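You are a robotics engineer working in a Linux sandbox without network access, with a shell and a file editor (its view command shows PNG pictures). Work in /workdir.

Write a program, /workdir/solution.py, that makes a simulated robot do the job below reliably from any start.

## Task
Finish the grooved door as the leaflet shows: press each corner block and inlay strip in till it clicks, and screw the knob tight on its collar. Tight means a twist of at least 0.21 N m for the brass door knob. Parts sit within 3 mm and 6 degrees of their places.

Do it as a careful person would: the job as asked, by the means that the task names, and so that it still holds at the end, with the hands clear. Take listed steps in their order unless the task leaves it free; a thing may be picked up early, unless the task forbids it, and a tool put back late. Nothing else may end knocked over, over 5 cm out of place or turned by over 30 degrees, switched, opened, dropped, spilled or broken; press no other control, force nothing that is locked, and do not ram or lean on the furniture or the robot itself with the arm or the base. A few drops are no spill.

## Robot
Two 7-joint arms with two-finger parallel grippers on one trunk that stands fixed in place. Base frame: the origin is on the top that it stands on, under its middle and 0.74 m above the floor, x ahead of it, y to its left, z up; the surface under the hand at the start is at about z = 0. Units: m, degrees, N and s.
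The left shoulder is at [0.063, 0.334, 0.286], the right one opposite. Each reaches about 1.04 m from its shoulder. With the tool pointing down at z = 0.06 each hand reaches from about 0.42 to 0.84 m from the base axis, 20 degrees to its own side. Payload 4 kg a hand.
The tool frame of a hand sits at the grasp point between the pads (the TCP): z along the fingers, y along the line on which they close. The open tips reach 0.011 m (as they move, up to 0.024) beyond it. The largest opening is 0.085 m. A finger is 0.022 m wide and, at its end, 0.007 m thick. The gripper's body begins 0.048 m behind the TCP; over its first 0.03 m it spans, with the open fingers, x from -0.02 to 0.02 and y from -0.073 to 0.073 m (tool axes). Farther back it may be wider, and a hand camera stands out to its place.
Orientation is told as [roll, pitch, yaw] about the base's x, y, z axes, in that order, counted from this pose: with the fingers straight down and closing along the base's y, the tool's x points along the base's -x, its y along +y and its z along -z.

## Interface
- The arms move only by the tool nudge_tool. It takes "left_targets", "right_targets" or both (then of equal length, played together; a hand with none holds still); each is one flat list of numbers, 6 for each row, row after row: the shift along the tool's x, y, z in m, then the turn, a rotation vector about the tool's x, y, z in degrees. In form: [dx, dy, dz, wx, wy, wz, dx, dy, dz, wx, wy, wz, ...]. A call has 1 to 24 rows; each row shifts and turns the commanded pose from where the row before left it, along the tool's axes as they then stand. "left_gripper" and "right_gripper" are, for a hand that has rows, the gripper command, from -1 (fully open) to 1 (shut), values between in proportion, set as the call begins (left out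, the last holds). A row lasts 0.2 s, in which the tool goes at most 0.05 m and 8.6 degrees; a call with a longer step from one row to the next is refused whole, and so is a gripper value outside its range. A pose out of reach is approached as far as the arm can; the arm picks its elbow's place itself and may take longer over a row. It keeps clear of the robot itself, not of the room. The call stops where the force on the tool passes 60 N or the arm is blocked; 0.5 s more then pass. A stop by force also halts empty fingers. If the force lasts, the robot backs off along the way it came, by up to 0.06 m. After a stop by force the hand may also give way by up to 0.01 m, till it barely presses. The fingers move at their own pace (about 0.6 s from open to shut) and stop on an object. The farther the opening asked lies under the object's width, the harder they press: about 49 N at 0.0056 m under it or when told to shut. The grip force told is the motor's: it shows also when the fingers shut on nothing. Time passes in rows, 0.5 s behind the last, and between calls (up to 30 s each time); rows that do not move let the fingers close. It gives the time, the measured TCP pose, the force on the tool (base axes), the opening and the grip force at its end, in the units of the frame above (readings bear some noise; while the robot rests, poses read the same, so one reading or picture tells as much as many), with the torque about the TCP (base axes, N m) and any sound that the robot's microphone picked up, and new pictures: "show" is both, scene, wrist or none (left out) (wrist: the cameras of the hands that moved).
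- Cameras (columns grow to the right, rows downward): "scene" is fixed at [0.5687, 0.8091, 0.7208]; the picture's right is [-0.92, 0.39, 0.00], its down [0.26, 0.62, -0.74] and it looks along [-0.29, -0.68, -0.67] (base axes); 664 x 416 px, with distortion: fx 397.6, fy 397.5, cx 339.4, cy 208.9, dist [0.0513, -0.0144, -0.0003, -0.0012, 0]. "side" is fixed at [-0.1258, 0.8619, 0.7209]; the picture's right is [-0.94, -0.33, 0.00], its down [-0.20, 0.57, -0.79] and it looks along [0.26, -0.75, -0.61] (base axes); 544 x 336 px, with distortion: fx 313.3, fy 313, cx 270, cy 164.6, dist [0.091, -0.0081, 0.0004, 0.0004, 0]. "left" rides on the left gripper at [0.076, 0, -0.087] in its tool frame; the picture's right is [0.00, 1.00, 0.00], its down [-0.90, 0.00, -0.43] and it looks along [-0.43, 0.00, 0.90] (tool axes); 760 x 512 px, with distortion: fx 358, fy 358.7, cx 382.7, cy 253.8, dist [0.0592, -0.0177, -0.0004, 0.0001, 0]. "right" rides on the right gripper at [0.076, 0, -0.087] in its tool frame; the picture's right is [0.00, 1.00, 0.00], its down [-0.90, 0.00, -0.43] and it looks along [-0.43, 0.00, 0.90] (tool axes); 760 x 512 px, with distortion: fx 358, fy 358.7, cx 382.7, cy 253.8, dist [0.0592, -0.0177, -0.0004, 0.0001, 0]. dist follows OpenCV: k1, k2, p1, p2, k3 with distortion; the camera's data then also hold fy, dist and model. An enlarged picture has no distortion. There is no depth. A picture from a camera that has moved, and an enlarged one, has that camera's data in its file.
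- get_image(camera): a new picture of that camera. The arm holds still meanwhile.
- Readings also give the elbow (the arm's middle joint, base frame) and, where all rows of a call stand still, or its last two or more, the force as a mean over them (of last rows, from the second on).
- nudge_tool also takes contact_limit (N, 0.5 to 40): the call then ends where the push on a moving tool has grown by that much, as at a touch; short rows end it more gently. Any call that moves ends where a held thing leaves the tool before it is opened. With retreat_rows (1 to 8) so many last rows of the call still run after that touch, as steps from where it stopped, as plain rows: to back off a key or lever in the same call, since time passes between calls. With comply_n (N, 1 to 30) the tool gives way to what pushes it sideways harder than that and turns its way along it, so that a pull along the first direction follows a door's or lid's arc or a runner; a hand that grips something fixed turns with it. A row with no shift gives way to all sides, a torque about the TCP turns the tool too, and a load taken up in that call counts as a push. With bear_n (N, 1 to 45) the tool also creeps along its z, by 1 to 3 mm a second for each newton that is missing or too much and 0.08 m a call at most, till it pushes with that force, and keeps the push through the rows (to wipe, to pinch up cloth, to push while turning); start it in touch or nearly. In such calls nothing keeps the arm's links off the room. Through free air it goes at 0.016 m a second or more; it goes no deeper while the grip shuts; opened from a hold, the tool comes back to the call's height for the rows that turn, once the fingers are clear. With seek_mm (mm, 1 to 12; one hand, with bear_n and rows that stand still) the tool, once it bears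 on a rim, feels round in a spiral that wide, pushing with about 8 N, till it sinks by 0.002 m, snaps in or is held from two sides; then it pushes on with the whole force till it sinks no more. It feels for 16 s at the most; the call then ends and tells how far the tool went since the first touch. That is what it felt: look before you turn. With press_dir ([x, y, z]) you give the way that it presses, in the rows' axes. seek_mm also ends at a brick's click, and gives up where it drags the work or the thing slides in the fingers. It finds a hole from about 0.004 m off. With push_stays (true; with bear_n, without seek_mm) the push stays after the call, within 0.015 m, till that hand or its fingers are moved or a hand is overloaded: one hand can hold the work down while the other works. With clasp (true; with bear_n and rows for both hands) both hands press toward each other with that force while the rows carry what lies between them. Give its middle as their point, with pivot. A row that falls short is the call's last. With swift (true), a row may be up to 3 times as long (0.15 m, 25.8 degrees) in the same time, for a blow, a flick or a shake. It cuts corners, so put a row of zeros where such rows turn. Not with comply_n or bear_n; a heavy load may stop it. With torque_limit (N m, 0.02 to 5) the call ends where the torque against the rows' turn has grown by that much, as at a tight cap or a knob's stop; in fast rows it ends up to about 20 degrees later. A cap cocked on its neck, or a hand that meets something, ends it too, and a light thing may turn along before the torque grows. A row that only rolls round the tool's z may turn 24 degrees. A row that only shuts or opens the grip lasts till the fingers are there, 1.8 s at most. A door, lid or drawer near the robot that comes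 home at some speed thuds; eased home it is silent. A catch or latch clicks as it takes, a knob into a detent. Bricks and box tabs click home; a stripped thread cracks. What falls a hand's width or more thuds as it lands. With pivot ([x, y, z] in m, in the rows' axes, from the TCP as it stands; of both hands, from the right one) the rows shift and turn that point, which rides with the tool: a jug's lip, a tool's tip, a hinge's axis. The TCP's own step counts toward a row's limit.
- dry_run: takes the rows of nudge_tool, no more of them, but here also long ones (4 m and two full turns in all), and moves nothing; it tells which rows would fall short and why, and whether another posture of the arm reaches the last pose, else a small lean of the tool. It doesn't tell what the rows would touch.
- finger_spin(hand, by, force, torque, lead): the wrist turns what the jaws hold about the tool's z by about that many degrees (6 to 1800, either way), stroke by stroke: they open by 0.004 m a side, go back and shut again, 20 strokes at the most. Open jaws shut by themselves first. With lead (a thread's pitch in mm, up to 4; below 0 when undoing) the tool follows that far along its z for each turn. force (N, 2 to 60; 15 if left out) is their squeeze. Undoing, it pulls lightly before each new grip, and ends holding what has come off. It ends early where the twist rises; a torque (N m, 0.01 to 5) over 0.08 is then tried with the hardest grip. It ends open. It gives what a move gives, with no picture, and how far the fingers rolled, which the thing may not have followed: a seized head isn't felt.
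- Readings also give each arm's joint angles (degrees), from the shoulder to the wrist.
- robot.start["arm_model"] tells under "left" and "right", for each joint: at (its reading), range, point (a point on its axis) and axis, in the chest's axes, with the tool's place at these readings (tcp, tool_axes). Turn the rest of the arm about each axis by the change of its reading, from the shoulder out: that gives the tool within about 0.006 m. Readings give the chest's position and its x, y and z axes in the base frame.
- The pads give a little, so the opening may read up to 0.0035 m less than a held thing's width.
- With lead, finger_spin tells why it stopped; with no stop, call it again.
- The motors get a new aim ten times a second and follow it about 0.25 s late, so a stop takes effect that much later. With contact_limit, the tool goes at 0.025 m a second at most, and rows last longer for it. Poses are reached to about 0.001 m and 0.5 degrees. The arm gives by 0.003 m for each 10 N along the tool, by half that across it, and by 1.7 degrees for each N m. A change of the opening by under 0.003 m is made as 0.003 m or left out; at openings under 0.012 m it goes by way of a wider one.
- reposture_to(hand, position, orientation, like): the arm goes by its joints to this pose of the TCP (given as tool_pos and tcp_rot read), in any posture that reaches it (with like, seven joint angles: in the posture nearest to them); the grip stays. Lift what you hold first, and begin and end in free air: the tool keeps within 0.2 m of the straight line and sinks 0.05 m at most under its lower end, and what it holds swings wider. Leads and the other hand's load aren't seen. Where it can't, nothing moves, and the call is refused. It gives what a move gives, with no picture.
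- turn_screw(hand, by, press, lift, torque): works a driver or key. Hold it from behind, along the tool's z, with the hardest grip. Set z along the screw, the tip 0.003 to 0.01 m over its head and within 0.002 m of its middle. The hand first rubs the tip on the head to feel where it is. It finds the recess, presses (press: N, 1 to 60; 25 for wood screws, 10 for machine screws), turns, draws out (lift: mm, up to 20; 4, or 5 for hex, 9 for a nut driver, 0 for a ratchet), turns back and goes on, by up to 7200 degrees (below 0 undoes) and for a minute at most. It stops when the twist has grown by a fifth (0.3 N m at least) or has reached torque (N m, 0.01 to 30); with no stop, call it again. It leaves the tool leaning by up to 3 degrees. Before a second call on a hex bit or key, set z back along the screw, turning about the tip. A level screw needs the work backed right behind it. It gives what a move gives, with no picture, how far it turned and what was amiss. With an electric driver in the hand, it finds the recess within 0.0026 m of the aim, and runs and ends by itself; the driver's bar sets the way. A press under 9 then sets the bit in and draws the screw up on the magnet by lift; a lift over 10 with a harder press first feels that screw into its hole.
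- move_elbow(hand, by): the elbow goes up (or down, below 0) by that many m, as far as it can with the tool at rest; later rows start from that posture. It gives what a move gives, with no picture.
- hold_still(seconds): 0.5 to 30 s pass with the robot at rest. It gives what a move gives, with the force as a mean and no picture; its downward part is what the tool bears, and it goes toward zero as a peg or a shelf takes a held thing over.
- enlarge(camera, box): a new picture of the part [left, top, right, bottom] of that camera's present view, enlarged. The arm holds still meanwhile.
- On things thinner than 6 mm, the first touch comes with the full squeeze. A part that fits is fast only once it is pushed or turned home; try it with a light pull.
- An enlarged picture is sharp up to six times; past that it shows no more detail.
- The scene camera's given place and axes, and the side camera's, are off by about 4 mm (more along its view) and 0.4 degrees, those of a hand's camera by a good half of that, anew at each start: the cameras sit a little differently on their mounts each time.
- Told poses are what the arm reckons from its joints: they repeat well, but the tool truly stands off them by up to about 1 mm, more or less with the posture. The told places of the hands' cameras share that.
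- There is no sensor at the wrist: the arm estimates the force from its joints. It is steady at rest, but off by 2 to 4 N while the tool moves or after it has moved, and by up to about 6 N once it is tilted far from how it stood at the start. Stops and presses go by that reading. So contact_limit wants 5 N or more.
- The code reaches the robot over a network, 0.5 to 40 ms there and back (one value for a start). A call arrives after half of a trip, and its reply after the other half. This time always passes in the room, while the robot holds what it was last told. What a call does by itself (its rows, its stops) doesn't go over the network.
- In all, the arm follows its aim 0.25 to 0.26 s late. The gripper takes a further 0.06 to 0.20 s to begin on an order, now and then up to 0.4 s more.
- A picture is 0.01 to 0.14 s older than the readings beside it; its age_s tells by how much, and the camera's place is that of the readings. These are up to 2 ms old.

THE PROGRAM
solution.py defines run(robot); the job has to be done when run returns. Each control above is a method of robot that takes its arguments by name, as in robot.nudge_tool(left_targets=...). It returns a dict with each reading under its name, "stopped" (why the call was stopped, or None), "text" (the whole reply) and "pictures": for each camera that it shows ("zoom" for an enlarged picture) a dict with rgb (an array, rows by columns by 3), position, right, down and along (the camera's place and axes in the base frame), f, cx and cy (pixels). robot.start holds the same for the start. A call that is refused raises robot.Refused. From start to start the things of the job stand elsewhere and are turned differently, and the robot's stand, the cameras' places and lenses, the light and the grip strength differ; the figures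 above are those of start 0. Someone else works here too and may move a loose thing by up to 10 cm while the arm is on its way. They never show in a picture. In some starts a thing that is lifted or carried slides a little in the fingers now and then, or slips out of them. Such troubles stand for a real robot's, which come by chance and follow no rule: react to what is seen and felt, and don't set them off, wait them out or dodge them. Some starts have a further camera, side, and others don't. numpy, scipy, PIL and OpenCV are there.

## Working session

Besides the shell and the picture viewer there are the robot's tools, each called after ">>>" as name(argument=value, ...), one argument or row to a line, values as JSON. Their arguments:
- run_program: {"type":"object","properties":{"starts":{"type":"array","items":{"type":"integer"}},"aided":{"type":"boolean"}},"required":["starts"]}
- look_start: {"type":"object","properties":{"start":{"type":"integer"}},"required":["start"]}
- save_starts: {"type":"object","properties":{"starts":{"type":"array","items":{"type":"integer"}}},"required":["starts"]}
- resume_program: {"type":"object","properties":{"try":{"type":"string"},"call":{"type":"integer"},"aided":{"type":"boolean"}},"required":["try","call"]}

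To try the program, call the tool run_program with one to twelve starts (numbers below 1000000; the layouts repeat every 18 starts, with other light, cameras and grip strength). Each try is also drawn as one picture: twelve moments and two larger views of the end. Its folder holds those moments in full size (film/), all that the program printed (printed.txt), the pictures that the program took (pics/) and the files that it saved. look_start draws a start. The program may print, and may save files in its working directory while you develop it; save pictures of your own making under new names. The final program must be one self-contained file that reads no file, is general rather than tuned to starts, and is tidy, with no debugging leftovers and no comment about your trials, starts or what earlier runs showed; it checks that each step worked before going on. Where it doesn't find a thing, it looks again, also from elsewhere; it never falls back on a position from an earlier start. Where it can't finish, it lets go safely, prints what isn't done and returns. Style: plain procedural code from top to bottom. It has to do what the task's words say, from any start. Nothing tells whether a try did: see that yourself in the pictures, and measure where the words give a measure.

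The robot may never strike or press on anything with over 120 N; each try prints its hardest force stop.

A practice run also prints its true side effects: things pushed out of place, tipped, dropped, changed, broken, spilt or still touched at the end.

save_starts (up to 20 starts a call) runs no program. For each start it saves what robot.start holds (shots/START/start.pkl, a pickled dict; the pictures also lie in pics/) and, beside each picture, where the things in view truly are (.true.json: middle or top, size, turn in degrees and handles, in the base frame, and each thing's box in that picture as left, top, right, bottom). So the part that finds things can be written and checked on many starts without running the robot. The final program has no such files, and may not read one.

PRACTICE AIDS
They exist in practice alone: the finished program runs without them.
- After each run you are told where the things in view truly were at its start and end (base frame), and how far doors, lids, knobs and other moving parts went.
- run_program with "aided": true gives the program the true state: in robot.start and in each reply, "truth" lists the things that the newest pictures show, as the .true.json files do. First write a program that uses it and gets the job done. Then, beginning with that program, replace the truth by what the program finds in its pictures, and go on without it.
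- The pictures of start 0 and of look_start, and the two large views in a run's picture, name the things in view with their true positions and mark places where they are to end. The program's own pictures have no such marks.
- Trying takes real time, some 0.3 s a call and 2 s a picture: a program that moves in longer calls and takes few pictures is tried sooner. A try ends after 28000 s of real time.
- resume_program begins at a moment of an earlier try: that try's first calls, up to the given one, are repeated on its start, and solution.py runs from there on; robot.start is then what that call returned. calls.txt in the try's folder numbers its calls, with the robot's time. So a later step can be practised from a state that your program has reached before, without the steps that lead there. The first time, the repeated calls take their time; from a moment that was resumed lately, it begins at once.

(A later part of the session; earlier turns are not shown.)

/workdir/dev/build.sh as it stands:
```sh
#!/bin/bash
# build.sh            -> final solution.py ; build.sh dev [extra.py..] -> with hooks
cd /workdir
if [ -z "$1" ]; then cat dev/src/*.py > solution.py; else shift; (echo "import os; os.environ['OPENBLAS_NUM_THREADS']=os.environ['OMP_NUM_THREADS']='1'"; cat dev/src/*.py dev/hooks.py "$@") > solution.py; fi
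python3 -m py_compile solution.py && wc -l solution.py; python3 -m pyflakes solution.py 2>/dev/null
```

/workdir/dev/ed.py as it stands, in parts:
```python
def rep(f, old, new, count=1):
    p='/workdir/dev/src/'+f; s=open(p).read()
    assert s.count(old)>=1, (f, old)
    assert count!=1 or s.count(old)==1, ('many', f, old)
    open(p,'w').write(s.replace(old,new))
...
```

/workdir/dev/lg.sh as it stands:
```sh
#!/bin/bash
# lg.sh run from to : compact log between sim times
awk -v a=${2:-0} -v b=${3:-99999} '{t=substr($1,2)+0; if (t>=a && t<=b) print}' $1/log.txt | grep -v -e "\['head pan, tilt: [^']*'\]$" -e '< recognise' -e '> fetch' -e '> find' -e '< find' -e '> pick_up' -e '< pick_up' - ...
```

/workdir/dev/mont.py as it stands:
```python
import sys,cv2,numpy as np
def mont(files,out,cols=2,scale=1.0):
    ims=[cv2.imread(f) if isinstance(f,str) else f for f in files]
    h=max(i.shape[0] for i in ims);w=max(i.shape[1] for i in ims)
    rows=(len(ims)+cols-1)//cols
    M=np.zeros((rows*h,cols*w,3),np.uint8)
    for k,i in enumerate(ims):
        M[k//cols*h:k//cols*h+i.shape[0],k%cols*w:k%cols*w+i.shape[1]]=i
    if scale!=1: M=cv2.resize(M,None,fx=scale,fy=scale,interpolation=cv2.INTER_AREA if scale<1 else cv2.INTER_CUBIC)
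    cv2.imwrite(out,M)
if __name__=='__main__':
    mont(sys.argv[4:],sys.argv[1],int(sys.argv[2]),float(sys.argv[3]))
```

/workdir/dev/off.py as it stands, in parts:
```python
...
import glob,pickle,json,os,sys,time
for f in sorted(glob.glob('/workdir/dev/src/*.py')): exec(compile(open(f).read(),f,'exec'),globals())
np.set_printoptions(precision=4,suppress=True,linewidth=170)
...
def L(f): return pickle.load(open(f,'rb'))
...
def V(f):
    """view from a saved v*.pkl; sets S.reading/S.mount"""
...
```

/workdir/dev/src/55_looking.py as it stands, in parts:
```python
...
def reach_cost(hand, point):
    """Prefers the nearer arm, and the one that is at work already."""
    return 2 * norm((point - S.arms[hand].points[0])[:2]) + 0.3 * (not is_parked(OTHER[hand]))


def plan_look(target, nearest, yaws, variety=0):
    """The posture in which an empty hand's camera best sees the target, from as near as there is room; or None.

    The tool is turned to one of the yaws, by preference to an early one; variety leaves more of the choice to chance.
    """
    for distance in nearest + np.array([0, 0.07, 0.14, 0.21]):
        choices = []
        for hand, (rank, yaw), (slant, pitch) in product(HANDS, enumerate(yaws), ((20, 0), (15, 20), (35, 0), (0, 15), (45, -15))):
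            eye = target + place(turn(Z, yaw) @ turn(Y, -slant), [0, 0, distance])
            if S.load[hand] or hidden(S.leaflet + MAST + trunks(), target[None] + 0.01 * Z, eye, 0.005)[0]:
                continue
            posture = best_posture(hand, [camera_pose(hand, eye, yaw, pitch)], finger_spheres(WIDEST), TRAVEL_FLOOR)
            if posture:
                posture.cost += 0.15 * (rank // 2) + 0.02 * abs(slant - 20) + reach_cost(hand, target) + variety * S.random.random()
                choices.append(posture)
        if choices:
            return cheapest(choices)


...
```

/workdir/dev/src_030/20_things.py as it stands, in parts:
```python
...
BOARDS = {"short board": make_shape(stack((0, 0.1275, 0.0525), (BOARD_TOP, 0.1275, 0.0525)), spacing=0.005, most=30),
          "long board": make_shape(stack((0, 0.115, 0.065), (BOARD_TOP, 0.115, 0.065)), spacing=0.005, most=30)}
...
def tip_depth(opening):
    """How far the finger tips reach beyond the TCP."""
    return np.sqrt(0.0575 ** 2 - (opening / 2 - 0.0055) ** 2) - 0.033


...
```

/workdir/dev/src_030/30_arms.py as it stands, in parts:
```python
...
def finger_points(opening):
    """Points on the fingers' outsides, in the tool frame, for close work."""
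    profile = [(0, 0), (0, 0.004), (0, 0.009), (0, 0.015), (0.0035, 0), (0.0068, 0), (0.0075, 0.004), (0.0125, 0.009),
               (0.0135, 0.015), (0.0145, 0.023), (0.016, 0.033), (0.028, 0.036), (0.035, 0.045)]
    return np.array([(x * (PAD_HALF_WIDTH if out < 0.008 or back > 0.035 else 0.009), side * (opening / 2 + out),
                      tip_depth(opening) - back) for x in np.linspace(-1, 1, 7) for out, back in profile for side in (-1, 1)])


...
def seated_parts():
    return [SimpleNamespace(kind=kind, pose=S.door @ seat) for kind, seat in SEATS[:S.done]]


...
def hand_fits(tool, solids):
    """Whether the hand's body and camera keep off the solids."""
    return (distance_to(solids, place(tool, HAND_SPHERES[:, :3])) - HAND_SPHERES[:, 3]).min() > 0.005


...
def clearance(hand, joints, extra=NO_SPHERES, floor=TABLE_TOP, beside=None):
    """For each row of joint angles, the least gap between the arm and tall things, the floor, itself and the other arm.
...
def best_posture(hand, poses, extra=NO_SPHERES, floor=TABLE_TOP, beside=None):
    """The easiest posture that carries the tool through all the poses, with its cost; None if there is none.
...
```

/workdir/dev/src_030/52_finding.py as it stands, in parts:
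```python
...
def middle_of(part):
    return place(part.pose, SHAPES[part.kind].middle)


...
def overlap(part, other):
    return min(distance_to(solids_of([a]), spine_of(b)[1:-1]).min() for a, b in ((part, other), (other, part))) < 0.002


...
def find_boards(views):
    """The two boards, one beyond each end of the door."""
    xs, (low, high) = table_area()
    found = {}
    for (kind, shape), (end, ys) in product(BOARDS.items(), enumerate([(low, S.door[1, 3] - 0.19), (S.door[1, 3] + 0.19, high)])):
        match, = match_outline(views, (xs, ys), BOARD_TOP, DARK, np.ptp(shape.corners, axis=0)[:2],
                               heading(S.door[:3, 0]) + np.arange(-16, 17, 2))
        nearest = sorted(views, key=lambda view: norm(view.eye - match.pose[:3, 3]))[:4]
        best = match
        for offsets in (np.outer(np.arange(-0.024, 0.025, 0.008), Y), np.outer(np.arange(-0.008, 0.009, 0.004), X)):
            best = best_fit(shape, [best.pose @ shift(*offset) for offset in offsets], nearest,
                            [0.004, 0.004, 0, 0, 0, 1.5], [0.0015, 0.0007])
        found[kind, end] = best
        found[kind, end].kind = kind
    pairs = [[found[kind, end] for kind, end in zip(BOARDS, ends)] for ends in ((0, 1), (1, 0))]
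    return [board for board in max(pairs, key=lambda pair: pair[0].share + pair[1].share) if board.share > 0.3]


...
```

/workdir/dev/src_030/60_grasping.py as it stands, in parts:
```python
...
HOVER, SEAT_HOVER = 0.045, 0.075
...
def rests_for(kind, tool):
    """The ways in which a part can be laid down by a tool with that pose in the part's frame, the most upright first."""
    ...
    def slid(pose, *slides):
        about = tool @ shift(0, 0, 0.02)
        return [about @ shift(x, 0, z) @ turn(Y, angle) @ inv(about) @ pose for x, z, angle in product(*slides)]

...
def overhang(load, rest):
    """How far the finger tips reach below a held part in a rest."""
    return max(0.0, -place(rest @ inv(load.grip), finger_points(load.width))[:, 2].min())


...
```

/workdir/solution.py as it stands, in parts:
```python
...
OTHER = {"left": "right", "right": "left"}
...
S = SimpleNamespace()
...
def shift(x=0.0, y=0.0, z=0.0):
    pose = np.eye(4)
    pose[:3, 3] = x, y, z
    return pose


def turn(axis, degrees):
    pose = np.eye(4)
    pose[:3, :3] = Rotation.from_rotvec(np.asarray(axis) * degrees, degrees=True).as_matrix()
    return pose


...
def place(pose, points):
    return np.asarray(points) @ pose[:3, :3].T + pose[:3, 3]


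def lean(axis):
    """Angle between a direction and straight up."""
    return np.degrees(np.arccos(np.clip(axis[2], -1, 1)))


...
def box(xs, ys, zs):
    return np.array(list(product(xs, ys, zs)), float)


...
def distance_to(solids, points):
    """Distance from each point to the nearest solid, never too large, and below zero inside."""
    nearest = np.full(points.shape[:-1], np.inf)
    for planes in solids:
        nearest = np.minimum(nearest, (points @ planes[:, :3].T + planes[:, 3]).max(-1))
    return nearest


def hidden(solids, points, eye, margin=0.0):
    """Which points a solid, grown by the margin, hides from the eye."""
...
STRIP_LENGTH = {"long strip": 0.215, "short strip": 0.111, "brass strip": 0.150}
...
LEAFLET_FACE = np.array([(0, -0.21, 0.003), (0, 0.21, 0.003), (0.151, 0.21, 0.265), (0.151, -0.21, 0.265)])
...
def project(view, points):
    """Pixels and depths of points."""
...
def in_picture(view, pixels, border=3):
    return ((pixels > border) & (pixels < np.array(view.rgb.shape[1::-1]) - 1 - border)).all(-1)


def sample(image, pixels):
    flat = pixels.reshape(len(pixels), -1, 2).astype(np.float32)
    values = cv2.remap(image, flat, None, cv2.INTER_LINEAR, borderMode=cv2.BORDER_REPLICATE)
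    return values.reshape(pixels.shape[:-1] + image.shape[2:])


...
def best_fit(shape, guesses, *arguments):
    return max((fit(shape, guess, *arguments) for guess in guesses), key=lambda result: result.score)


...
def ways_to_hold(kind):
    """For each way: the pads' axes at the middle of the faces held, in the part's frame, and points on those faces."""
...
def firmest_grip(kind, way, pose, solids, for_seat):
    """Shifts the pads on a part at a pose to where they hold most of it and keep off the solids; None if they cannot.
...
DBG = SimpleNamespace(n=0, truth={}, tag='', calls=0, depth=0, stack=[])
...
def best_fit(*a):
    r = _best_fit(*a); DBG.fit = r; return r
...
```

```bash
cd /workdir; grep -h -B1 "TROUBLE" runs/031_start*/log.txt | grep -o "nudge_tool: .\{0,90\}" | sed 's/row [0-9]*/row N/' | sort | uniq -c; grep TROUBLE runs/031_start25[24]/log.txt | cut -c1-200; t=$(grep "no clear way" runs/031_start252/log.txt | head -1 | sed 's/^\[\([0-9]*\).*/\1/'); W=260 dev/lg.sh runs/031_start252 $((t-60)) $((t+50))
```

```text
      1 nudge_tool: ['heard: thud', 'stopped in row N (right hand): the held thing left the tool; the commande
      3 nudge_tool: ['stopped in row N (left hand): the held thing left the tool; the commanded pose is now th
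      1 nudge_tool: ['stopped in row N (right hand): the held thing left the tool; the commanded pose is now 
      7 nudge_tool: ['stopped in row N (right hand): the held thing left the tool; the commanded pose is now t
runs/031_start252/log.txt:[159 #115]   X close_on TROUBLE the fingers did not close properly on the block
runs/031_start252/log.txt:[192 #136]  X take_posture TROUBLE the right hand was stopped on its way
runs/031_start252/log.txt:[225 #159]   X plan_route TROUBLE no clear way for the right arm
runs/031_start252/log.txt:[277 #184]  X move_through TROUBLE the right hand was stopped on its way
runs/031_start252/log.txt:[516 #358]   X move_through TROUBLE the right hand was stopped on its way
runs/031_start254/log.txt:[135 #84]  X move_through TROUBLE the right hand was stopped on its way
runs/031_start254/log.txt:[162 #104]  X move_through TROUBLE the right hand was stopped on its way
runs/031_start254/log.txt:[366 #255]   X move_through TROUBLE the left hand was stopped on its way
runs/031_start254/log.txt:[373 #260]   X missed_seat TROUBLE the long strip is not in its seat
runs/031_start254/log.txt:[838 #608]   X move_through TROUBLE the right hand was stopped on its way
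runs/031_start254/log.txt:[841 #610]   X move_through TROUBLE the right hand was stopped on its way
[170 #121] < examine -> True {block P([ 124.7 -424.6 -0. ]|[-0. -0.1 -2.7]) } v33 (cpu 3.4)
[170 #121] < plan_grasp -> {hand=right joints=[-22. 30. 0. 138. 15. 41. 6.] cost=4.2032 gap=0.0478 load={block grip=P([ 5. 0. 36.3]|[180. 30. 0.])} opening=0.0380}
[177 #123] < take_posture right [-22.2739 30.23 0. 138.2202 14.8355 40.9084 5.8425] -> None 
[181 #128] < feel_towards -> 0.0006 P([ 138.2 -424.8 34.7]|[179.9 29.5 -2.4]) F[-0.7, -1.3, 0.1] w0.0374 
[183 #130] < close_on -> None P([ 139.3 -424.9 34.7]|[179.9 29.5 -2.4]) F[-0.8, -1.4, 0.1] w0.0241 
[185 #133] < see_load -> P([ 123.9 -424.3 57. ]|[ 0.2 0. -2.1]) grip change [-1.28 0.61 -0.39 0.23 0.36 0.42] share 0.83 n 103 v35 
[187 #134] < take_posture right [ -4.6634 12.9447 3.3031 140.2893 4.3145 39.4002 0.7618] -> None 
[190 #135] < take_posture right [ 9.7419 16.3422 10.3406 126.441 -21.9616 40.7925 -40.1541] -> None 
[192 #136] ! reposture_to: ['stopped (right hand): the held thing left the tool
[192 #136] X take_posture TROUBLE the right hand was stopped on its way
[192 #136] > back_off
[194 #137] > fit_part block P([ 68. 120. 12.]|[0. 0. 0.])
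[194 #137] > search_near [0.3615 0.0773 0.1231]
[204 #144] < examine -> True {block P([369.6 46.2 34.3]|[-179.4 0.4 2.8]) } v38 (cpu 3.3)
[204 #144] < plan_grasp -> {hand=right joints=[ 83. 42. 0. 123. 85. 44. 21.] cost=13.9191 gap=0.0301 load={block grip=P([-4.1 -0. 18.6]|[ 0. -45. -180.])} opening=0.0380}
[221 #154] < feel_towards -> 0.0009 P([353.6 43.2 43.9]|[ 179.6 45. -177.4]) F[-0.2, -0.3, -0.8] w0.0385 
[223 #156] < close_on -> None P([353.5 43.3 44. ]|[ 179.6 45. -177.4]) F[0.0, -0.1, 0.0] w0.0241 
[225 #159] < see_load -> P([368.5 44.6 90.7]|[-179.5 0.1 2.9]) grip change [ 0.28 0.78 -0.64 0.25 0.04 -0.12] share 0.83 n 107 v40 
[225 #159] > set_down
[225 #159] < plan_laying -> {hand=right joints=[ 142. 60. 45. 93. 8. 49. -109.] cost=21.7449 gap=0.0276} (cpu 7.0)
[225 #159] X plan_route TROUBLE no clear way for the right arm
[225 #159] > back_off
[238 #160] > fit_part block P([ 68. 120. 12.]|[0. 0. 0.])
[238 #161] < see_load -> P([368.7 44.7 90.5]|[-179.5 -0. 2.9]) grip change [ 0.03 0. 0. -0.02 0. 0.06] share 0.82 n 107 v41 
[238 #161] > set_down
[238 #161] < plan_laying -> {hand=right joints=[ 17. 47. -30. 126. -9. 48. 147.] cost=23.8647 gap=0.0424} (cpu 6.9)
[252 #164] < feel_towards -> 0.0008 P([ 109. -133.5 28.6]|[-179.8 -45. -175.7]) F[-1.6, -4.6, -0.3] w0.0241 
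[259 #169] < examine -> True {block P([ 419.5 -160.5 -0. ]|[-0.1 0. 78. ]) } v42 (cpu 3.5)
[259 #169] < plan_grasp -> {hand=right joints=[ 25. 31. 0. 114. 0. 34. 143.] cost=1.4648 gap=0.0519 load={block grip=P([-0. 0. 31.6]|[180. 0. 90.])} opening=0.0380}
[271 #178] < feel_towards -> 0.0006 P([ 419.2 -160. 32.5]|[-179.8 0. 168.1]) F[0.2, -1.1, -0.8] w0.0374 
[273 #180] < close_on -> None P([ 419.2 -160.1 32.6]|[-179.8 0. 168.1]) F[0.2, -1.3, -0.4] w0.0241 
[275 #183] < see_load -> P([ 419.8 -160. 57.9]|[-0.1 0. 78.1]) grip change [-0.27 0.01 -0.94 -0.2 0.01 0.2 ] share 0.91 n 102 v44 
```

```bash
cd /workdir; t=$(grep "not in its seat" runs/031_start254/log.txt | head -1 | sed 's/^\[\([0-9]*\).*/\1/'); W=240 dev/lg.sh runs/031_start254 $((t-70)) $((t+70)) | grep -v take_posture
```

```text
[305 #202] > insert
[305 #203] < see_load -> P([264.8 270. 86.4]|[ -0.4 0.1 -90.7]) grip change [-0.03 0.05 -0.05 0.19 -0.11 -0.26] share 0.84 n 100 v53 
[305 #204] < see_door -> P([329.8 149.8 -0.4]|[ 0. 0.1 -0.1]) share 0.90 n 219 v54 
[305 #204] < aim -> P([263.1 255.3 45.4]|[176.9 30.2 -89.1]) to go [37.68 -0.95 64.48 -0.06 0.11 -0.68] 
[307 #206] < feel_towards -> 0.0014 P([262. 255.1 54.5]|[176.8 29.8 -88.9]) F[0.8, -0.2, -0.3] w0.024 
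[310 #211] < see_load -> P([262.1 270.2 20.6]|[ -0.1 0.3 -89.9]) grip change [-0.26 -0.01 -0.06 0.05 0.24 -0.02] share 0.89 n 99 v55 
[310 #212] < see_door -> P([330.4 149.9 -0.1]|[ 0. 0. -0.1]) share 0.91 n 170 v56 
[310 #212] < aim -> P([263.8 255.2 45.8]|[176.9 30. -89.1]) to go [ 4.36 -0.76 7.26 0.16 0.28 0.11] 
[316 #217] < feel_towards -> 0.0030 P([263.8 255.3 47. ]|[176.5 30. -89.2]) F[0.0, -1.9, 10.1] w0.024 
[318 #219] > press_home
[324 #222] < feel_towards -> 0.0047 P([263.2 270. 53.4]|[-179.8 -0.1 -59.4]) F[-1.4, -0.1, 1.9] w0.0 
[326 #223] nudge {'bear_n': 25} P([263.5 270.2 53. ]|[-179.6 0.1 -59.4]) F[-3.4, -7.4, 25.1] w0.0 T [-0.25, -0.08, 0.03]
[327 #224] ! nudge_tool: ['heard: snap']
[327 #224] nudge {'bear_n': 35} P([263.3 269.9 52.1]|[-179.6 0.1 -59.4]) F[-5.7, -11.7, 35.3] w0.0 T [-0.51, -0.11, 0.11]
[329 #226] > fit_part long strip P([68. 0. 12.]|[ 0. 0. 90.])
[339 #229] < examine -> True {long strip P([292.2 392.4 6. ]|[0.2 0.2 5.6]) } v57 
[339 #229] < plan_grasp -> {hand=left joints=[ 21. 25. 45. 137. -36. 30. 48.] cost=2.6250 gap=0.0798 load={long strip grip=P([-31.8 0. 32. ]|[180. 0. 0.])} opening=0.0260}
[350 #238] < feel_towards -> 0.0014 P([321.7 395. 38.8]|[-179.8 -0.7 5.5]) F[-0.2, -0.4, 1.0] w0.026 
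[352 #240] < close_on -> None P([322. 394.9 38.7]|[-179.8 -0.8 5.5]) F[-0.1, -0.1, 0.9] w0.012 
[354 #243] < see_load -> P([291.8 392.3 64.6]|[ 0.4 -0.2 5.4]) grip change [-0.31 -0.48 1.92 0.2 0.54 -0.07] share 0.87 n 47 v59 
[358 #244] > insert
[358 #245] < see_load -> P([397.2 149.2 86.1]|[ -0.3 -1.3 -90.3]) grip change [ 0.5 -0.01 -0.6 -0.07 -1.19 -0.01] share 0.72 n 65 v60 
[358 #245] < see_door -> P([330.1 150.6 -0.6]|[-0.2 -0.2 -0. ]) share 0.79 n 353 v60 
[358 #245] < aim -> P([397.9 119.8 42.8]|[-180. 0.3 -89.9]) to go [-1.92 -1.26 75.09 0.45 -1.13 -0.32] 
[360 #247] < feel_towards -> 0.0003 P([397.7 119.9 57. ]|[-179.9 0.3 -89.6]) F[1.2, -0.7, 0.4] w0.012 
[363 #252] < see_load -> P([398.1 148.3 25.4]|[ 0.2 -1.5 -90.1]) grip change [ 2.42 0.02 -0.91 0.12 -1.49 0.01] share 0.85 n 67 v61 
[363 #252] < see_door -> P([329.9 150.8 -0.5]|[-0.1 -0.2 0. ]) share 0.84 n 159 v61 
[363 #252] < aim -> P([397.8 121.6 43.2]|[-180. 1.8 -89.9]) to go [-1.73 0.18 14.25 -0. -1.33 -0.14] 
[366 #255] ! nudge_tool: ['stopped in row 1 (left hand): the held thing left the tool
[366 #255] X move_through TROUBLE the left hand was stopped on its way
[366 #255] > back_off
[369 #257] > fit_part long strip P([68. 0. 12.]|[ 0. 0. 90.])
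[369 #257] > press_home
[372 #259] < feel_towards -> 0.0022 P([399.6 150.3 50.1]|[180. 0.1 -89.6]) F[-0.8, -0.2, 5.5] w0.0 
[373 #260] X missed_seat TROUBLE the long strip is not in its seat
[373 #260] > back_off
[375 #261] > fit_part long strip P([68. 0. 12.]|[ 0. 0. 90.])
[375 #261] > search_near [0.3979 0.1508 0.012 ]
[386 #268] < examine -> True {long strip P([397.7 149.7 24.3]|[-90.9 -0. 87.8]) } v64 
[386 #268] < plan_grasp -> {hand=left joints=[ 34. 26. 15. 122. -12. 32. 82.] cost=5.9776 gap=0.0854 load={long strip grip=P([42.4 -8. 19.9]|[ 90. 0. -180.])} opening=0.0300}
[394 #274] < feel_towards -> 0.0008 P([391.5 192.3 44.1]|[-179.1 0.1 -92.1]) F[1.0, -0.1, 3.1] w0.0296 
[396 #276] < close_on -> None P([391.4 192.2 44.2]|[-179.1 0.1 -92.1]) F[0.9, -0.7, 1.5] w0.016 
[399 #279] < see_load -> P([398.8 147.6 82. ]|[-91.1 -0.3 87.8]) grip change [-1.39 -0.55 -0.63 0.16 -0.04 -0.05] share 0.88 n 54 v66 
[399 #279] < plan_handover -> {giving={hand=left joints=[ 1. 28. 0. 133. -82. 57. 68.] cost=0.3307 gap=0.0715} taking={hand=right joints=[ 20. 19. 0. 99. -39. 57. 3.] cost=0.4956 gap=0.0265} load={long strip grip=P([-21.2 0. 32. ]|[180. 0. 
[399 #279] > hand_over
[408 #284] < see_load -> P([420.4 56.3 169.4]|[ -34.5 0.6 -177.3]) grip change [-6.04 0.98 1.73 -0.37 0.23 0.16] share 0.72 n 59 v67 
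[409 #286] < see_load -> P([421.5 56.4 169.6]|[ -35. 0.3 -177. ]) grip change [-1.2 -0.26 0.04 -0.38 -0.47 0.02] share 0.65 n 50 v68 
[410 #287] < feel_towards -> 0.0014 P([442.2 39.3 196.3]|[-145. -0.7 2.7]) F[0.9, 1.7, 1.1] w0.028 
[412 #289] < close_on -> None P([442.5 38.5 196.5]|[-145. -0.4 2.9]) F[-1.0, 1.2, 1.2] w0.012 
[415 #292] < see_load -> P([412.6 56.6 168.5]|[ -35.1 -0.2 -176.8]) grip change [ 9.1 -0.51 -1.63 -0.15 -0.24 -0.01] share 0.75 n 47 v69 
[422 #294] > insert
[422 #295] < see_load -> P([397.9 151.9 87.4]|[ 0.7 1.5 -89.7]) grip change [-0.31 0.21 0.36 0.73 1.22 -0.04] share 0.86 n 47 v70 
[422 #295] < see_door -> P([330.4 149.7 0.1]|[-0.1 0. -0. ]) share 0.80 n 319 v70 
[422 #295] < aim -> P([398.7 179. 45. ]|[-179.4 0.5 90. ]) to go [-2.69 0.96 76.17 0.73 -1.59 0.3 ] 
[425 #297] < feel_towards -> 0.0012 P([397.5 179. 59.1]|[-179.2 0.5 90.2]) F[-0.4, 1.7, 1.6] w0.012 
[428 #302] < see_load -> P([398.1 150.2 25.2]|[ 1. 1. -89.9]) grip change [-0.26 0.18 -0.38 0.73 0.83 -0.05] share 0.89 n 46 v71 
[428 #302] < see_door -> P([330.2 149.8 0.1]|[-0. -0.1 -0.1]) share 0.89 n 167 v71 
[428 #302] < aim -> P([398.6 179.2 45.1]|[-178.8 1.3 90. ]) to go [ 0.12 0.82 13.49 0.95 -0.99 0.23] 
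[433 #307] < feel_towards -> 0.0038 P([399.1 179.6 47.7]|[-178.6 1. 89.8]) F[-2.6, -1.7, 5.8] w0.012 
[436 #309] > press_home
[440 #312] < feel_towards -> 0.0045 P([398.6 150.2 53.2]|[179.8 -0.1 89.9]) F[-1.3, 0.1, 2.9] w0.0 
[441 #313] nudge {'bear_n': 25} P([398.6 150.2 52.8]|[179.7 -0.1 89.9]) F[-6.4, -8.2, 24.9] w0.0 T [-0.45, 0.14, 0.11]
[443 #314] ! nudge_tool: ['heard: snap']
[443 #314] nudge {'bear_n': 35} P([398.4 150. 51.9]|[179.7 -0.1 89.9]) F[-8.2, -10.8, 35.1] w0.0 T [-0.65, 0.31, 0.06]
```

```bash
cd /workdir; W=240 dev/lg.sh runs/031_start254 815 900 | grep -v take_posture; grep -h "heard" runs/03[01]_start*/log.txt | grep -o "heard: [a-z, ]*" | sort | uniq -c; for d in runs/03[01]_start*; do echo -n "$(grep -o 'heard: [a-z, ]*' $d/log.txt | grep -o snap | wc -l) "; done
```

```text
[815 #595] < see_door -> P([330.7 149.5 0.1]|[ 0. -0. -0.2]) share 0.79 n 201 v121 
[815 #596] < see_on_stud -> [2] [ 0.3299 -0.0103 0.0187] 0.7 share 0.85 n 86 v122 
[815 #596] > fit_part knob P([ 0. -160. 26.]|[0. 0. 0.])
[818 #598] < examine -> True {knob P([ 284.3 -375.9 0.1]|[ 0.1 -0.2 -0.4]) } v123 (cpu 8.9)
[818 #598] < plan_grasp -> {hand=right joints=[ 21. 27. 30. 131. -9. 39. -142.] cost=1.1966 gap=0.0467 load={knob grip=P([-5.4 0. 38.5]|[-174.1 13.8 -156.8])} opening=0.0440}
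[833 #604] < feel_towards -> 0.0007 P([ 289.2 -373.8 38.7]|[-179.9 -14.9 -158.4]) F[-0.4, 1.7, 1.4] w0.044 
[836 #606] < close_on -> None P([ 289. -373.8 38.6]|[-179.9 -14.9 -158.4]) F[-0.1, 1.6, 1.6] w0.0288 
[838 #608] ! nudge_tool: ['stopped in row 2 (right hand): the held thing left the tool
[838 #608] X move_through TROUBLE the right hand was stopped on its way
[838 #608] > back_off
[840 #609] > fit_part knob P([ 0. -160. 26.]|[0. 0. 0.])
[840 #609] > search_near [ 0.2891 -0.3739 0.0957]
[841 #610] ! nudge_tool: ['stopped in row 1 (right hand): the held thing left the tool
[841 #610] X move_through TROUBLE the right hand was stopped on its way
[841 #610] > back_off
[847 #616] < examine -> True {knob P([ 355. -418.6 30.1]|[-180. -0.1 0. ]) } v126 (cpu 8.8)
[847 #616] < plan_grasp -> {hand=right joints=[ 30. 55. 30. 98. 4. 67. -141.] cost=12.4566 gap=0.0407 load={knob grip=P([11.8 0. 6.4]|[ 35.3 30. -125.3])} opening=0.0440}
[863 #623] < feel_towards -> 0.0009 P([ 364.1 -410.2 27.2]|[-179.5 -45.2 -135.8]) F[1.2, 2.6, -0.4] w0.044 
[865 #625] < close_on -> None P([ 364.1 -410.4 27.3]|[-179.6 -45.2 -135.7]) F[1.5, 2.4, 0.0] w0.0296 
[867 #628] < see_load -> P([ 354.2 -418.8 88.3]|[179.9 -0.4 -0.1]) grip change [ 0.29 0.07 -0.31 -0.16 -0. 0.04] share 0.78 n 99 v128 
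[867 #628] > set_down
[867 #628] < plan_laying -> {hand=right joints=[ 1. 49. 0. 101. -12. 75. -8.] cost=13.5354 gap=0.0123} (cpu 2.0)
[877 #631] < feel_towards -> 0.0006 P([ 325.4 -263.7 27.6]|[179.7 44.9 -14.7]) F[-1.1, 1.5, -1.2] w0.0292 
[883 #636] < examine -> True {knob P([ 329.8 -259.8 15. ]|[ 90. -0. -104.5]) } v129 (cpu 9.9)
[883 #636] < plan_grasp -> {hand=left joints=[ 91. 54. 0. 92. 69. 47. -131.] cost=4.7648 gap=0.0233 load={knob grip=P([17.8 -0. 34.1]|[-135. 0. 90.])} opening=0.0440}
    216 heard: snap
      1 heard: thud
9 9 9 9 9 9 9 9 9 9 9 9 9 9 9 9 9 9 9 9 9 9 9 9 
```

View /workdir/runs/031_start254/film.png

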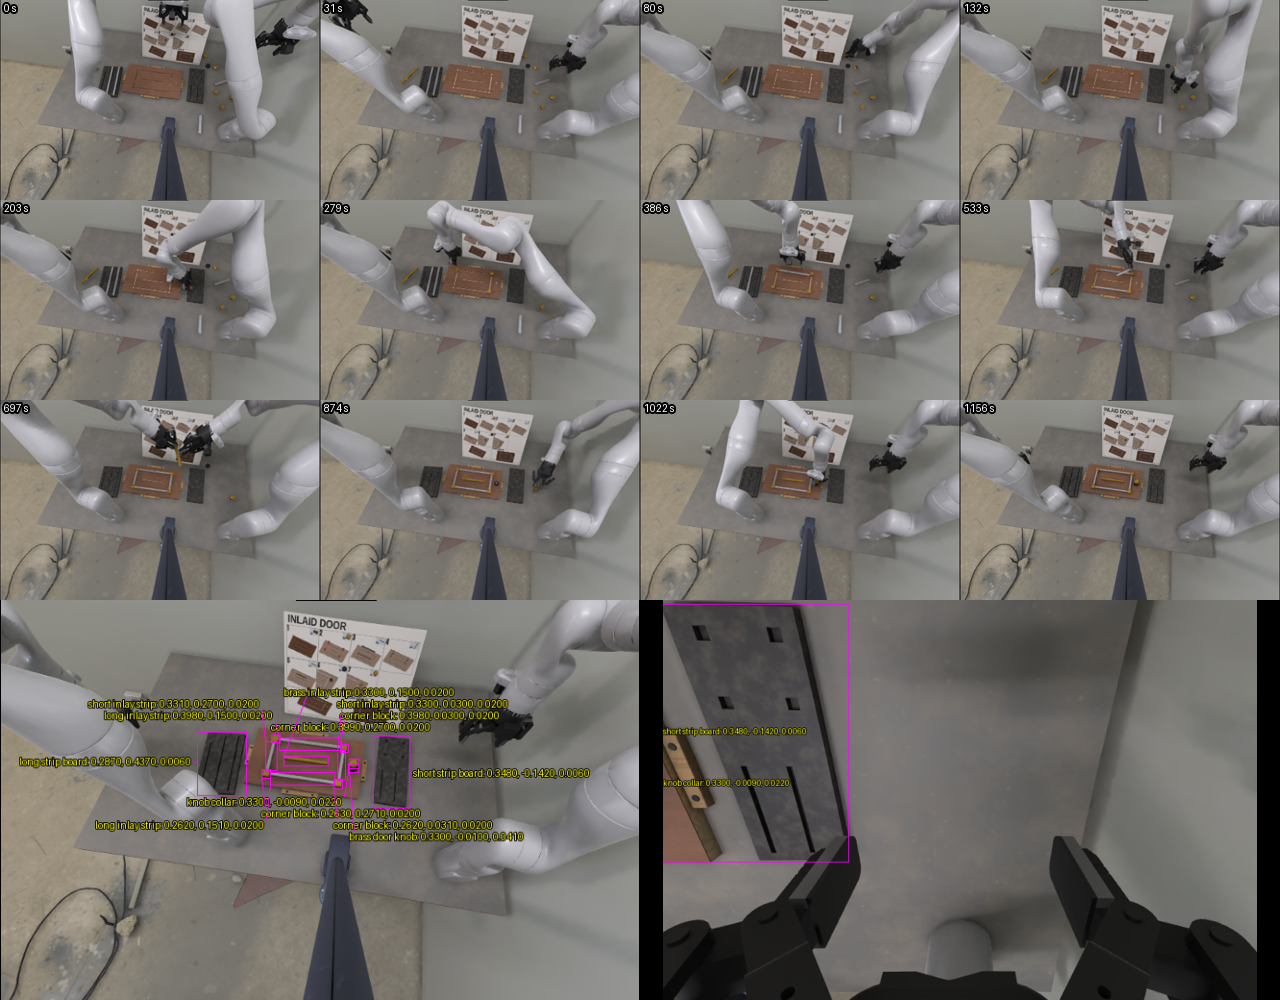

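```bash
cd /workdir; cat > /tmp/d.py <<'E'
exec(open('/workdir/dev/off.py').read())
for kind in STRIP_LENGTH:
    print(kind,'ways without a grip:',sum(firmest_grip(kind,w,shift(0,0,1),[],True) is None for w in ways_to_hold(kind) if lean(-w.frame[:3,2])<35))
ims=[]
u,w=np.meshgrid(np.linspace(0,1,330),np.linspace(0,1,220))
F=LEAFLET_FACE
grid=F[2]+(F[3]-F[2])*u[...,None]+(F[1]-F[2])*w[...,None]
for s in range(234,252):
    d=glob.glob('runs/03[01]_start%d'%s)[0]; fs=sorted(glob.glob(d+'/v*.pkl')); pose=L(fs[40])['S']['leaflet_pose']; best=None
    for f in fs[:22]:
        v=V(f); P=place(pose,grid); px,dep=project(v,P); c=P[::20,::20].reshape(-1,3)
        ok=in_picture(v,project(v,c)[0])&~hidden(v.blockers,c,v.eye)
        area=abs(cv2.contourArea(project(v,place(pose,F))[0].astype(np.float32)))
        sc=ok.mean()**4*min(area,60000)
        if best is None or sc>best[0]: best=(sc,sample(v.rgb,px))
    ims.append(best[1][...,::-1])
cv2.imwrite('/tmp/leaf.png',np.vstack([np.hstack(ims[i:i+5]+[ims[0]*0]*(5-len(ims[i:i+5]))) for i in range(0,18,5)]).astype(np.uint8))
E
python3 /tmp/d.py; dev/build.sh; awk 'length>130' solution.py | wc -l; awk 'length>120' solution.py | wc -l; grep -n -i "open(\|pickle\|truth\|debug\|todo\|start [0-9]\|trial run\|earlier run" solution.py; grep -n "print(" solution.py
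```

```text
long strip ways without a grip: 0
short strip ways without a grip: 0
brass strip ways without a grip: 0
2020 solution.py
14
47
1968:            print("Mishap: %s." % trouble)
2018:        print("Not done: %s." % ", ".join(kind for kind, _ in SEATS[S.done:]))
2020:        print("The door is finished.")
```

View /tmp/leaf.png

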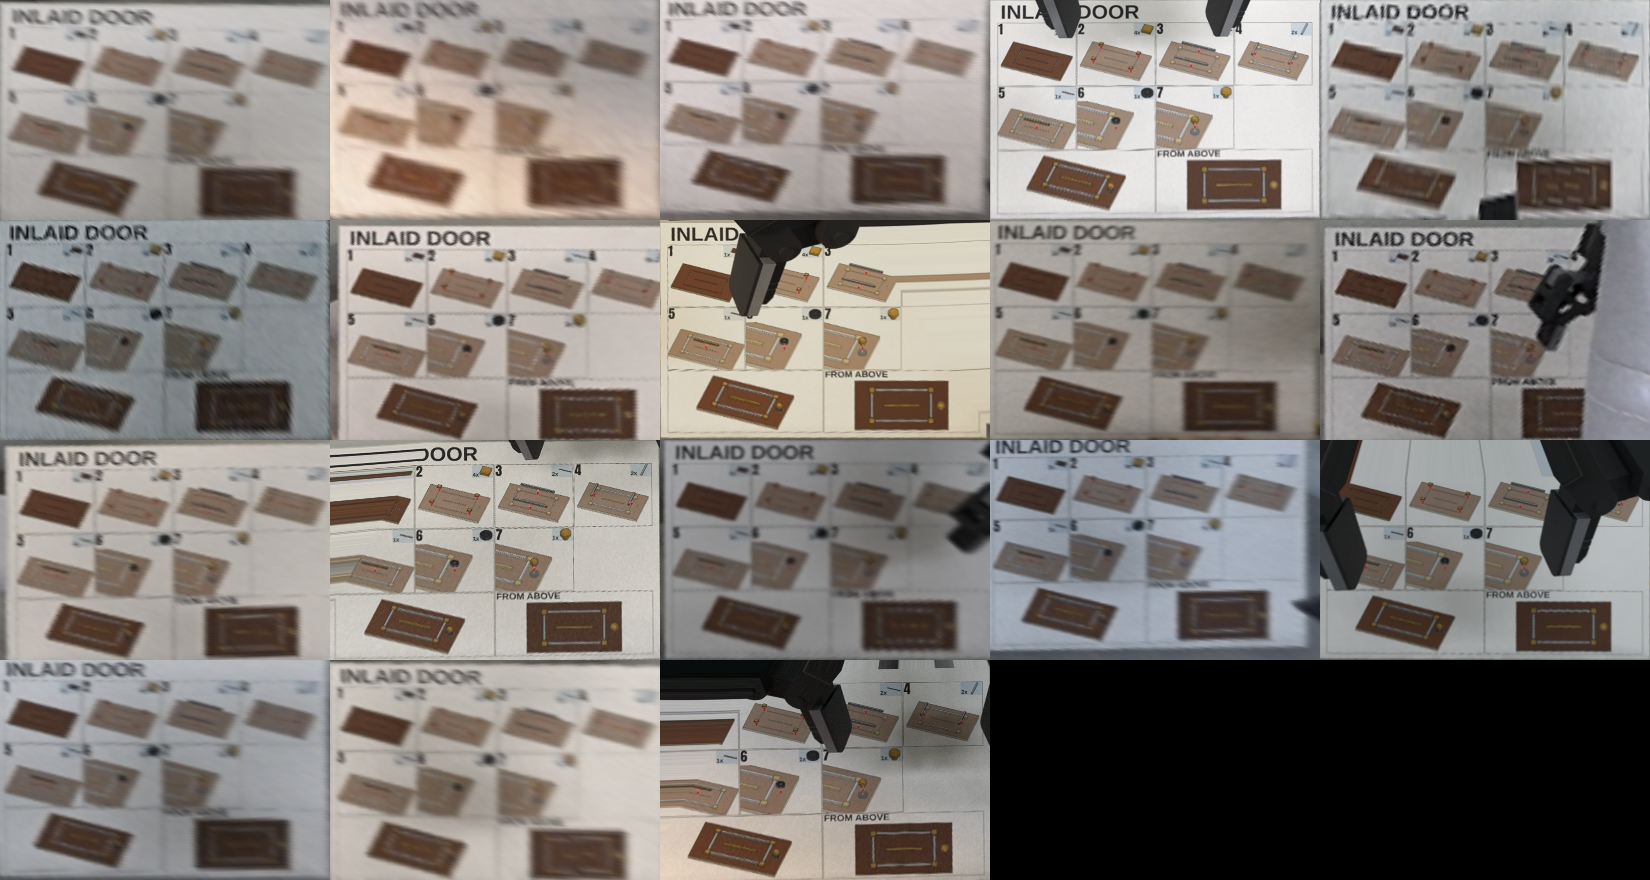

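```bash
cd /workdir; cp solution.py /tmp/before.py; awk 'length>125 {print FILENAME": "$0}' dev/src/*.py | sed 's#dev/src/##'
```

```text
20_things.py:     return [piece * [1, side, 1] for piece in finger for side in (1, -1)] + [box((-0.02, 0.02), (-0.04, 0.04), (-0.1, -0.046))]
30_arms.py:                       tip_depth(opening) - back) for x in np.linspace(-1, 1, 7) for out, back in profile for side in (-1, 1)])
30_arms.py:     gap = clearance(hand, joints.reshape(-1, 7), extra, floor, beside or S.parking[OTHER[hand]]).reshape(len(poses), -1).min(0)
52_finding.py: STRIP_RESTS = [[turn(X, roll) for roll in rolls] for rolls in ((0, 90, -90, 180), (62, -62), (0, 30, -30, 60, -60, 90, -90, 135, -135, 180))]
52_finding.py:         has_room = distance_to(blockers, middle_of(result)[None])[0] > 0 and not any(overlap(result, other) for other in seated_parts())
52_finding.py:     for (kind, shape), (end, ys) in product(BOARDS.items(), enumerate([(low, S.door[1, 3] - 0.19), (S.door[1, 3] + 0.19, high)])):
55_looking.py:         for hand, (rank, yaw), (slant, pitch) in product(HANDS, enumerate(yaws), ((20, 0), (15, 20), (35, 0), (0, 15), (45, -15))):
55_looking.py:                 posture.cost += 0.15 * (rank // 2) + 0.02 * abs(slant - 20) + reach_cost(hand, target) + variety * S.random.random()
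60_grasping.py:         z, width, half_length, half_height, apart = {"block": (0.010, 0.024, 0.012, 0.004, 90), "knob": (0.021, 0.030, 0.001, 0.005, 22.5),
60_grasping.py:         ways.append(SimpleNamespace(frame=frame @ DOWN @ turn(Y, tilt), width=width, face=place(turn(Y, -tilt), face), least=least))
60_grasping.py:     held = (np.clip((PAD_HALF_WIDTH - np.abs(on_pad[..., 0])) / 0.003, 0, 1) * np.clip(0.5 - on_pad[..., 2] / 0.001, 0, 1)).mean(1)
60_grasping.py:         return distance_to(solids, place(pose @ way.frame, shifts[:, None] + finger_points(opening) - back * Z)).min(1, initial=1)
60_grasping.py:         best.cost += sum(0.5 for leeway in (0.003, 0.006) if distance_to(solids, fingers + lathe((0, leeway), sides=4)[:, None]).min() < 0)
60_grasping.py:                 options.append((6 + slant / 60 + off_top / 200 + lean(rests_for(part.kind, way.frame)[0][:3, 2]) / 22, way, False))
60_grasping.py:             posture = hand_fits(tool, solids) and best_posture(hand, [tool @ shift(0, 0, -HOVER), tool, shift(0, 0, HOVER) @ tool])
60_grasping.py:                 posture.cost += base_cost + grip.cost + reach_cost(hand, tool[:3, 3]) - 0.5 + (part.failures - 1) * S.random.random()
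60_grasping.py:         result = best_fit(shape, slid(tool @ load.grip, (-0.008, 0, 0.008), (0, 0.004), (-12, 0, 12)), [view], spread, blurs, tool)
60_grasping.py:             first = best_posture(giver, [giving, giving @ shift(0, 0, -0.08)], finger_spheres(given.width, given), TRAVEL_FLOOR)
60_grasping.py:             second = first and best_posture(taker, [taking @ shift(0, 0, -0.1), taking], finger_spheres(0.024), TRAVEL_FLOOR, first)
60_grasping.py:         part, tool = SimpleNamespace(kind=load.kind, pose=pose, failures=1), shift(0, 0, overhang(load, rest)) @ pose @ inv(load.grip)
60_grasping.py:         posture = hand_fits(tool, solids) and best_posture(hand, [shift(0, 0, HOVER) @ tool, tool, tool @ shift(0, 0, -HOVER)])
```

```bash
cd /workdir; cat > /tmp/e.py <<'E'
exec(open('/workdir/dev/ed.py').read())
rep('20_things.py','''    return [piece * [1, side, 1] for piece in finger for side in (1, -1)] + [box((-0.02, 0.02), (-0.04, 0.04), (-0.1, -0.046))]''',
'''    palm = box((-0.02, 0.02), (-0.04, 0.04), (-0.1, -0.046))
    return [piece * [1, side, 1] for piece in finger for side in (1, -1)] + [palm]''')
rep('30_arms.py','''tip_depth(opening) - back) for x in np.linspace(-1, 1, 7)''','''tip_depth(opening) - back)
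                     for x in np.linspace(-1, 1, 7)''')
rep('30_arms.py','''    gap = clearance(hand, joints.reshape(-1, 7), extra, floor, beside or S.parking[OTHER[hand]]).reshape(len(poses), -1).min(0)''',
'''    beside = beside or S.parking[OTHER[hand]]
    gap = clearance(hand, joints.reshape(-1, 7), extra, floor, beside).reshape(len(poses), -1).min(0)''')
rep('52_finding.py','''for roll in rolls] for rolls in (''','''for roll in rolls]
               for rolls in (''')
rep('52_finding.py','''has_room = distance_to(blockers, middle_of(result)[None])[0] > 0 and not any(overlap(result, other) for other in seated_parts())''',
'''has_room = (distance_to(blockers, middle_of(result)[None])[0] > 0
                    and not any(overlap(result, other) for other in seated_parts()))''')
rep('52_finding.py','''    found = {}
    for (kind, shape), (end, ys) in product(BOARDS.items(), enumerate([(low, S.door[1, 3] - 0.19), (S.door[1, 3] + 0.19, high)])):''',
'''    beyond, found = [(low, S.door[1, 3] - 0.19), (S.door[1, 3] + 0.19, high)], {}
    for (kind, shape), (end, ys) in product(BOARDS.items(), enumerate(beyond)):''')
rep('55_looking.py','''    for distance in nearest + np.array([0, 0.07, 0.14, 0.21]):''','''    stances = ((20, 0), (15, 20), (35, 0), (0, 15), (45, -15))
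    for distance in nearest + np.array([0, 0.07, 0.14, 0.21]):''')
rep('55_looking.py','''enumerate(yaws), ((20, 0), (15, 20), (35, 0), (0, 15), (45, -15))):''','''enumerate(yaws), stances):''')
rep('55_looking.py','''posture.cost += 0.15 * (rank // 2) + 0.02 * abs(slant - 20) + reach_cost(hand, target) + variety * S.random.random()''',
'''posture.cost += (0.15 * (rank // 2) + 0.02 * abs(slant - 20) + reach_cost(hand, target)
                                 + variety * S.random.random())''')
rep('60_grasping.py','''0.004, 90), "knob": (0.021, 0.030, 0.001, 0.005, 22.5),''','''0.004, 90),
                                                     "knob": (0.021, 0.030, 0.001, 0.005, 22.5),''')
rep('60_grasping.py','''width=width, face=place(turn(Y, -tilt), face), least=least))''','''width=width,
                                    face=place(turn(Y, -tilt), face), least=least))''')
rep('60_grasping.py',''' / 0.003, 0, 1) * np.clip(0.5 - on_pad''',''' / 0.003, 0, 1)
            * np.clip(0.5 - on_pad''')
rep('60_grasping.py','''        return distance_to(solids, place(pose @ way.frame, shifts[:, None] + finger_points(opening) - back * Z)).min(1, initial=1)''',
'''        points = place(pose @ way.frame, shifts[:, None] + finger_points(opening) - back * Z)
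        return distance_to(solids, points).min(1, initial=1)''')
rep('60_grasping.py','''for leeway in (0.003, 0.006) if distance_to''','''for leeway in (0.003, 0.006)
                         if distance_to''')
rep('60_grasping.py','''                options.append((6 + slant / 60 + off_top / 200 + lean(rests_for(part.kind, way.frame)[0][:3, 2]) / 22, way, False))''',
'''                lean_when_laid = lean(rests_for(part.kind, way.frame)[0][:3, 2])
                options.append((6 + slant / 60 + off_top / 200 + lean_when_laid / 22, way, False))''')
rep('60_grasping.py','''            posture = hand_fits(tool, solids) and best_posture(hand, [tool @ shift(0, 0, -HOVER), tool, shift(0, 0, HOVER) @ tool])''',
'''            poses = [tool @ shift(0, 0, -HOVER), tool, shift(0, 0, HOVER) @ tool]
            posture = hand_fits(tool, solids) and best_posture(hand, poses)''')
rep('60_grasping.py','''posture.cost += base_cost + grip.cost + reach_cost(hand, tool[:3, 3]) - 0.5 + (part.failures - 1) * S.random.random()''',
'''posture.cost += (base_cost + grip.cost + reach_cost(hand, tool[:3, 3]) - 0.5
                                 + (part.failures - 1) * S.random.random())''')
rep('60_grasping.py','''        result = best_fit(shape, slid(tool @ load.grip, (-0.008, 0, 0.008), (0, 0.004), (-12, 0, 12)), [view], spread, blurs, tool)''',
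'''        guesses = slid(tool @ load.grip, (-0.008, 0, 0.008), (0, 0.004), (-12, 0, 12))
        result = best_fit(shape, guesses, [view], spread, blurs, tool)''')
rep('60_grasping.py','''[giving, giving @ shift(0, 0, -0.08)], finger_spheres''','''[giving, giving @ shift(0, 0, -0.08)],
                                 finger_spheres''')
rep('60_grasping.py','''[taking @ shift(0, 0, -0.1), taking], finger_spheres''','''[taking @ shift(0, 0, -0.1), taking],
                                            finger_spheres''')
rep('60_grasping.py','''        part, tool = SimpleNamespace(kind=load.kind, pose=pose, failures=1), shift(0, 0, overhang(load, rest)) @ pose @ inv(load.grip)''',
'''        part = SimpleNamespace(kind=load.kind, pose=pose, failures=1)
        tool = shift(0, 0, overhang(load, rest)) @ pose @ inv(load.grip)''')
rep('60_grasping.py','''        posture = hand_fits(tool, solids) and best_posture(hand, [shift(0, 0, HOVER) @ tool, tool, tool @ shift(0, 0, -HOVER)])''',
'''        poses = [shift(0, 0, HOVER) @ tool, tool, tool @ shift(0, 0, -HOVER)]
        posture = hand_fits(tool, solids) and best_posture(hand, poses)''')
E
python3 /tmp/e.py; dev/build.sh; awk 'length>125' solution.py | wc -l
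python3 - <<'E'
import ast,difflib
a,b=(ast.unparse(ast.parse(open(f).read())).splitlines() for f in ('/tmp/before.py','/workdir/solution.py'))
for l in difflib.unified_diff(a,b,n=0,lineterm=''):
    if l[0] in '+-' and l[1:3] not in ('++','--'): print(l[0],l[1:].strip()[:110])
E
grep -c "DBG\|pickle" solution.py; rm -rf dev/src_030; cp -r dev/src dev/src_032
```

```text
2040 solution.py
0
- return [piece * [1, side, 1] for piece in finger for side in (1, -1)] + [box((-0.02, 0.02), (-0.04, 0.04), (-0
+ palm = box((-0.02, 0.02), (-0.04, 0.04), (-0.1, -0.046))
+ return [piece * [1, side, 1] for piece in finger for side in (1, -1)] + [palm]
- gap = clearance(hand, joints.reshape(-1, 7), extra, floor, beside or S.parking[OTHER[hand]]).reshape(len(poses
+ beside = beside or S.parking[OTHER[hand]]
+ gap = clearance(hand, joints.reshape(-1, 7), extra, floor, beside).reshape(len(poses), -1).min(0)
- found = {}
- for (kind, shape), (end, ys) in product(BOARDS.items(), enumerate([(low, S.door[1, 3] - 0.19), (S.door[1, 3] +
+ beyond, found = ([(low, S.door[1, 3] - 0.19), (S.door[1, 3] + 0.19, high)], {})
+ for (kind, shape), (end, ys) in product(BOARDS.items(), enumerate(beyond)):
+ stances = ((20, 0), (15, 20), (35, 0), (0, 15), (45, -15))
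- for hand, (rank, yaw), (slant, pitch) in product(HANDS, enumerate(yaws), ((20, 0), (15, 20), (35, 0), (0, 15),
+ for hand, (rank, yaw), (slant, pitch) in product(HANDS, enumerate(yaws), stances):
- return distance_to(solids, place(pose @ way.frame, shifts[:, None] + finger_points(opening) - back * Z)).min(1
+ points = place(pose @ way.frame, shifts[:, None] + finger_points(opening) - back * Z)
+ return distance_to(solids, points).min(1, initial=1)
- options.append((6 + slant / 60 + off_top / 200 + lean(rests_for(part.kind, way.frame)[0][:3, 2]) / 22, way, Fa
+ lean_when_laid = lean(rests_for(part.kind, way.frame)[0][:3, 2])
+ options.append((6 + slant / 60 + off_top / 200 + lean_when_laid / 22, way, False))
- posture = hand_fits(tool, solids) and best_posture(hand, [tool @ shift(0, 0, -HOVER), tool, shift(0, 0, HOVER)
+ poses = [tool @ shift(0, 0, -HOVER), tool, shift(0, 0, HOVER) @ tool]
+ posture = hand_fits(tool, solids) and best_posture(hand, poses)
- result = best_fit(shape, slid(tool @ load.grip, (-0.008, 0, 0.008), (0, 0.004), (-12, 0, 12)), [view], spread,
+ guesses = slid(tool @ load.grip, (-0.008, 0, 0.008), (0, 0.004), (-12, 0, 12))
+ result = best_fit(shape, guesses, [view], spread, blurs, tool)
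- part, tool = (SimpleNamespace(kind=load.kind, pose=pose, failures=1), shift(0, 0, overhang(load, rest)) @ pose
+ part = SimpleNamespace(kind=load.kind, pose=pose, failures=1)
+ tool = shift(0, 0, overhang(load, rest)) @ pose @ inv(load.grip)
- posture = hand_fits(tool, solids) and best_posture(hand, [shift(0, 0, HOVER) @ tool, tool, tool @ shift(0, 0, 
+ poses = [shift(0, 0, HOVER) @ tool, tool, tool @ shift(0, 0, -HOVER)]
+ posture = hand_fits(tool, solids) and best_posture(hand, poses)
0
```

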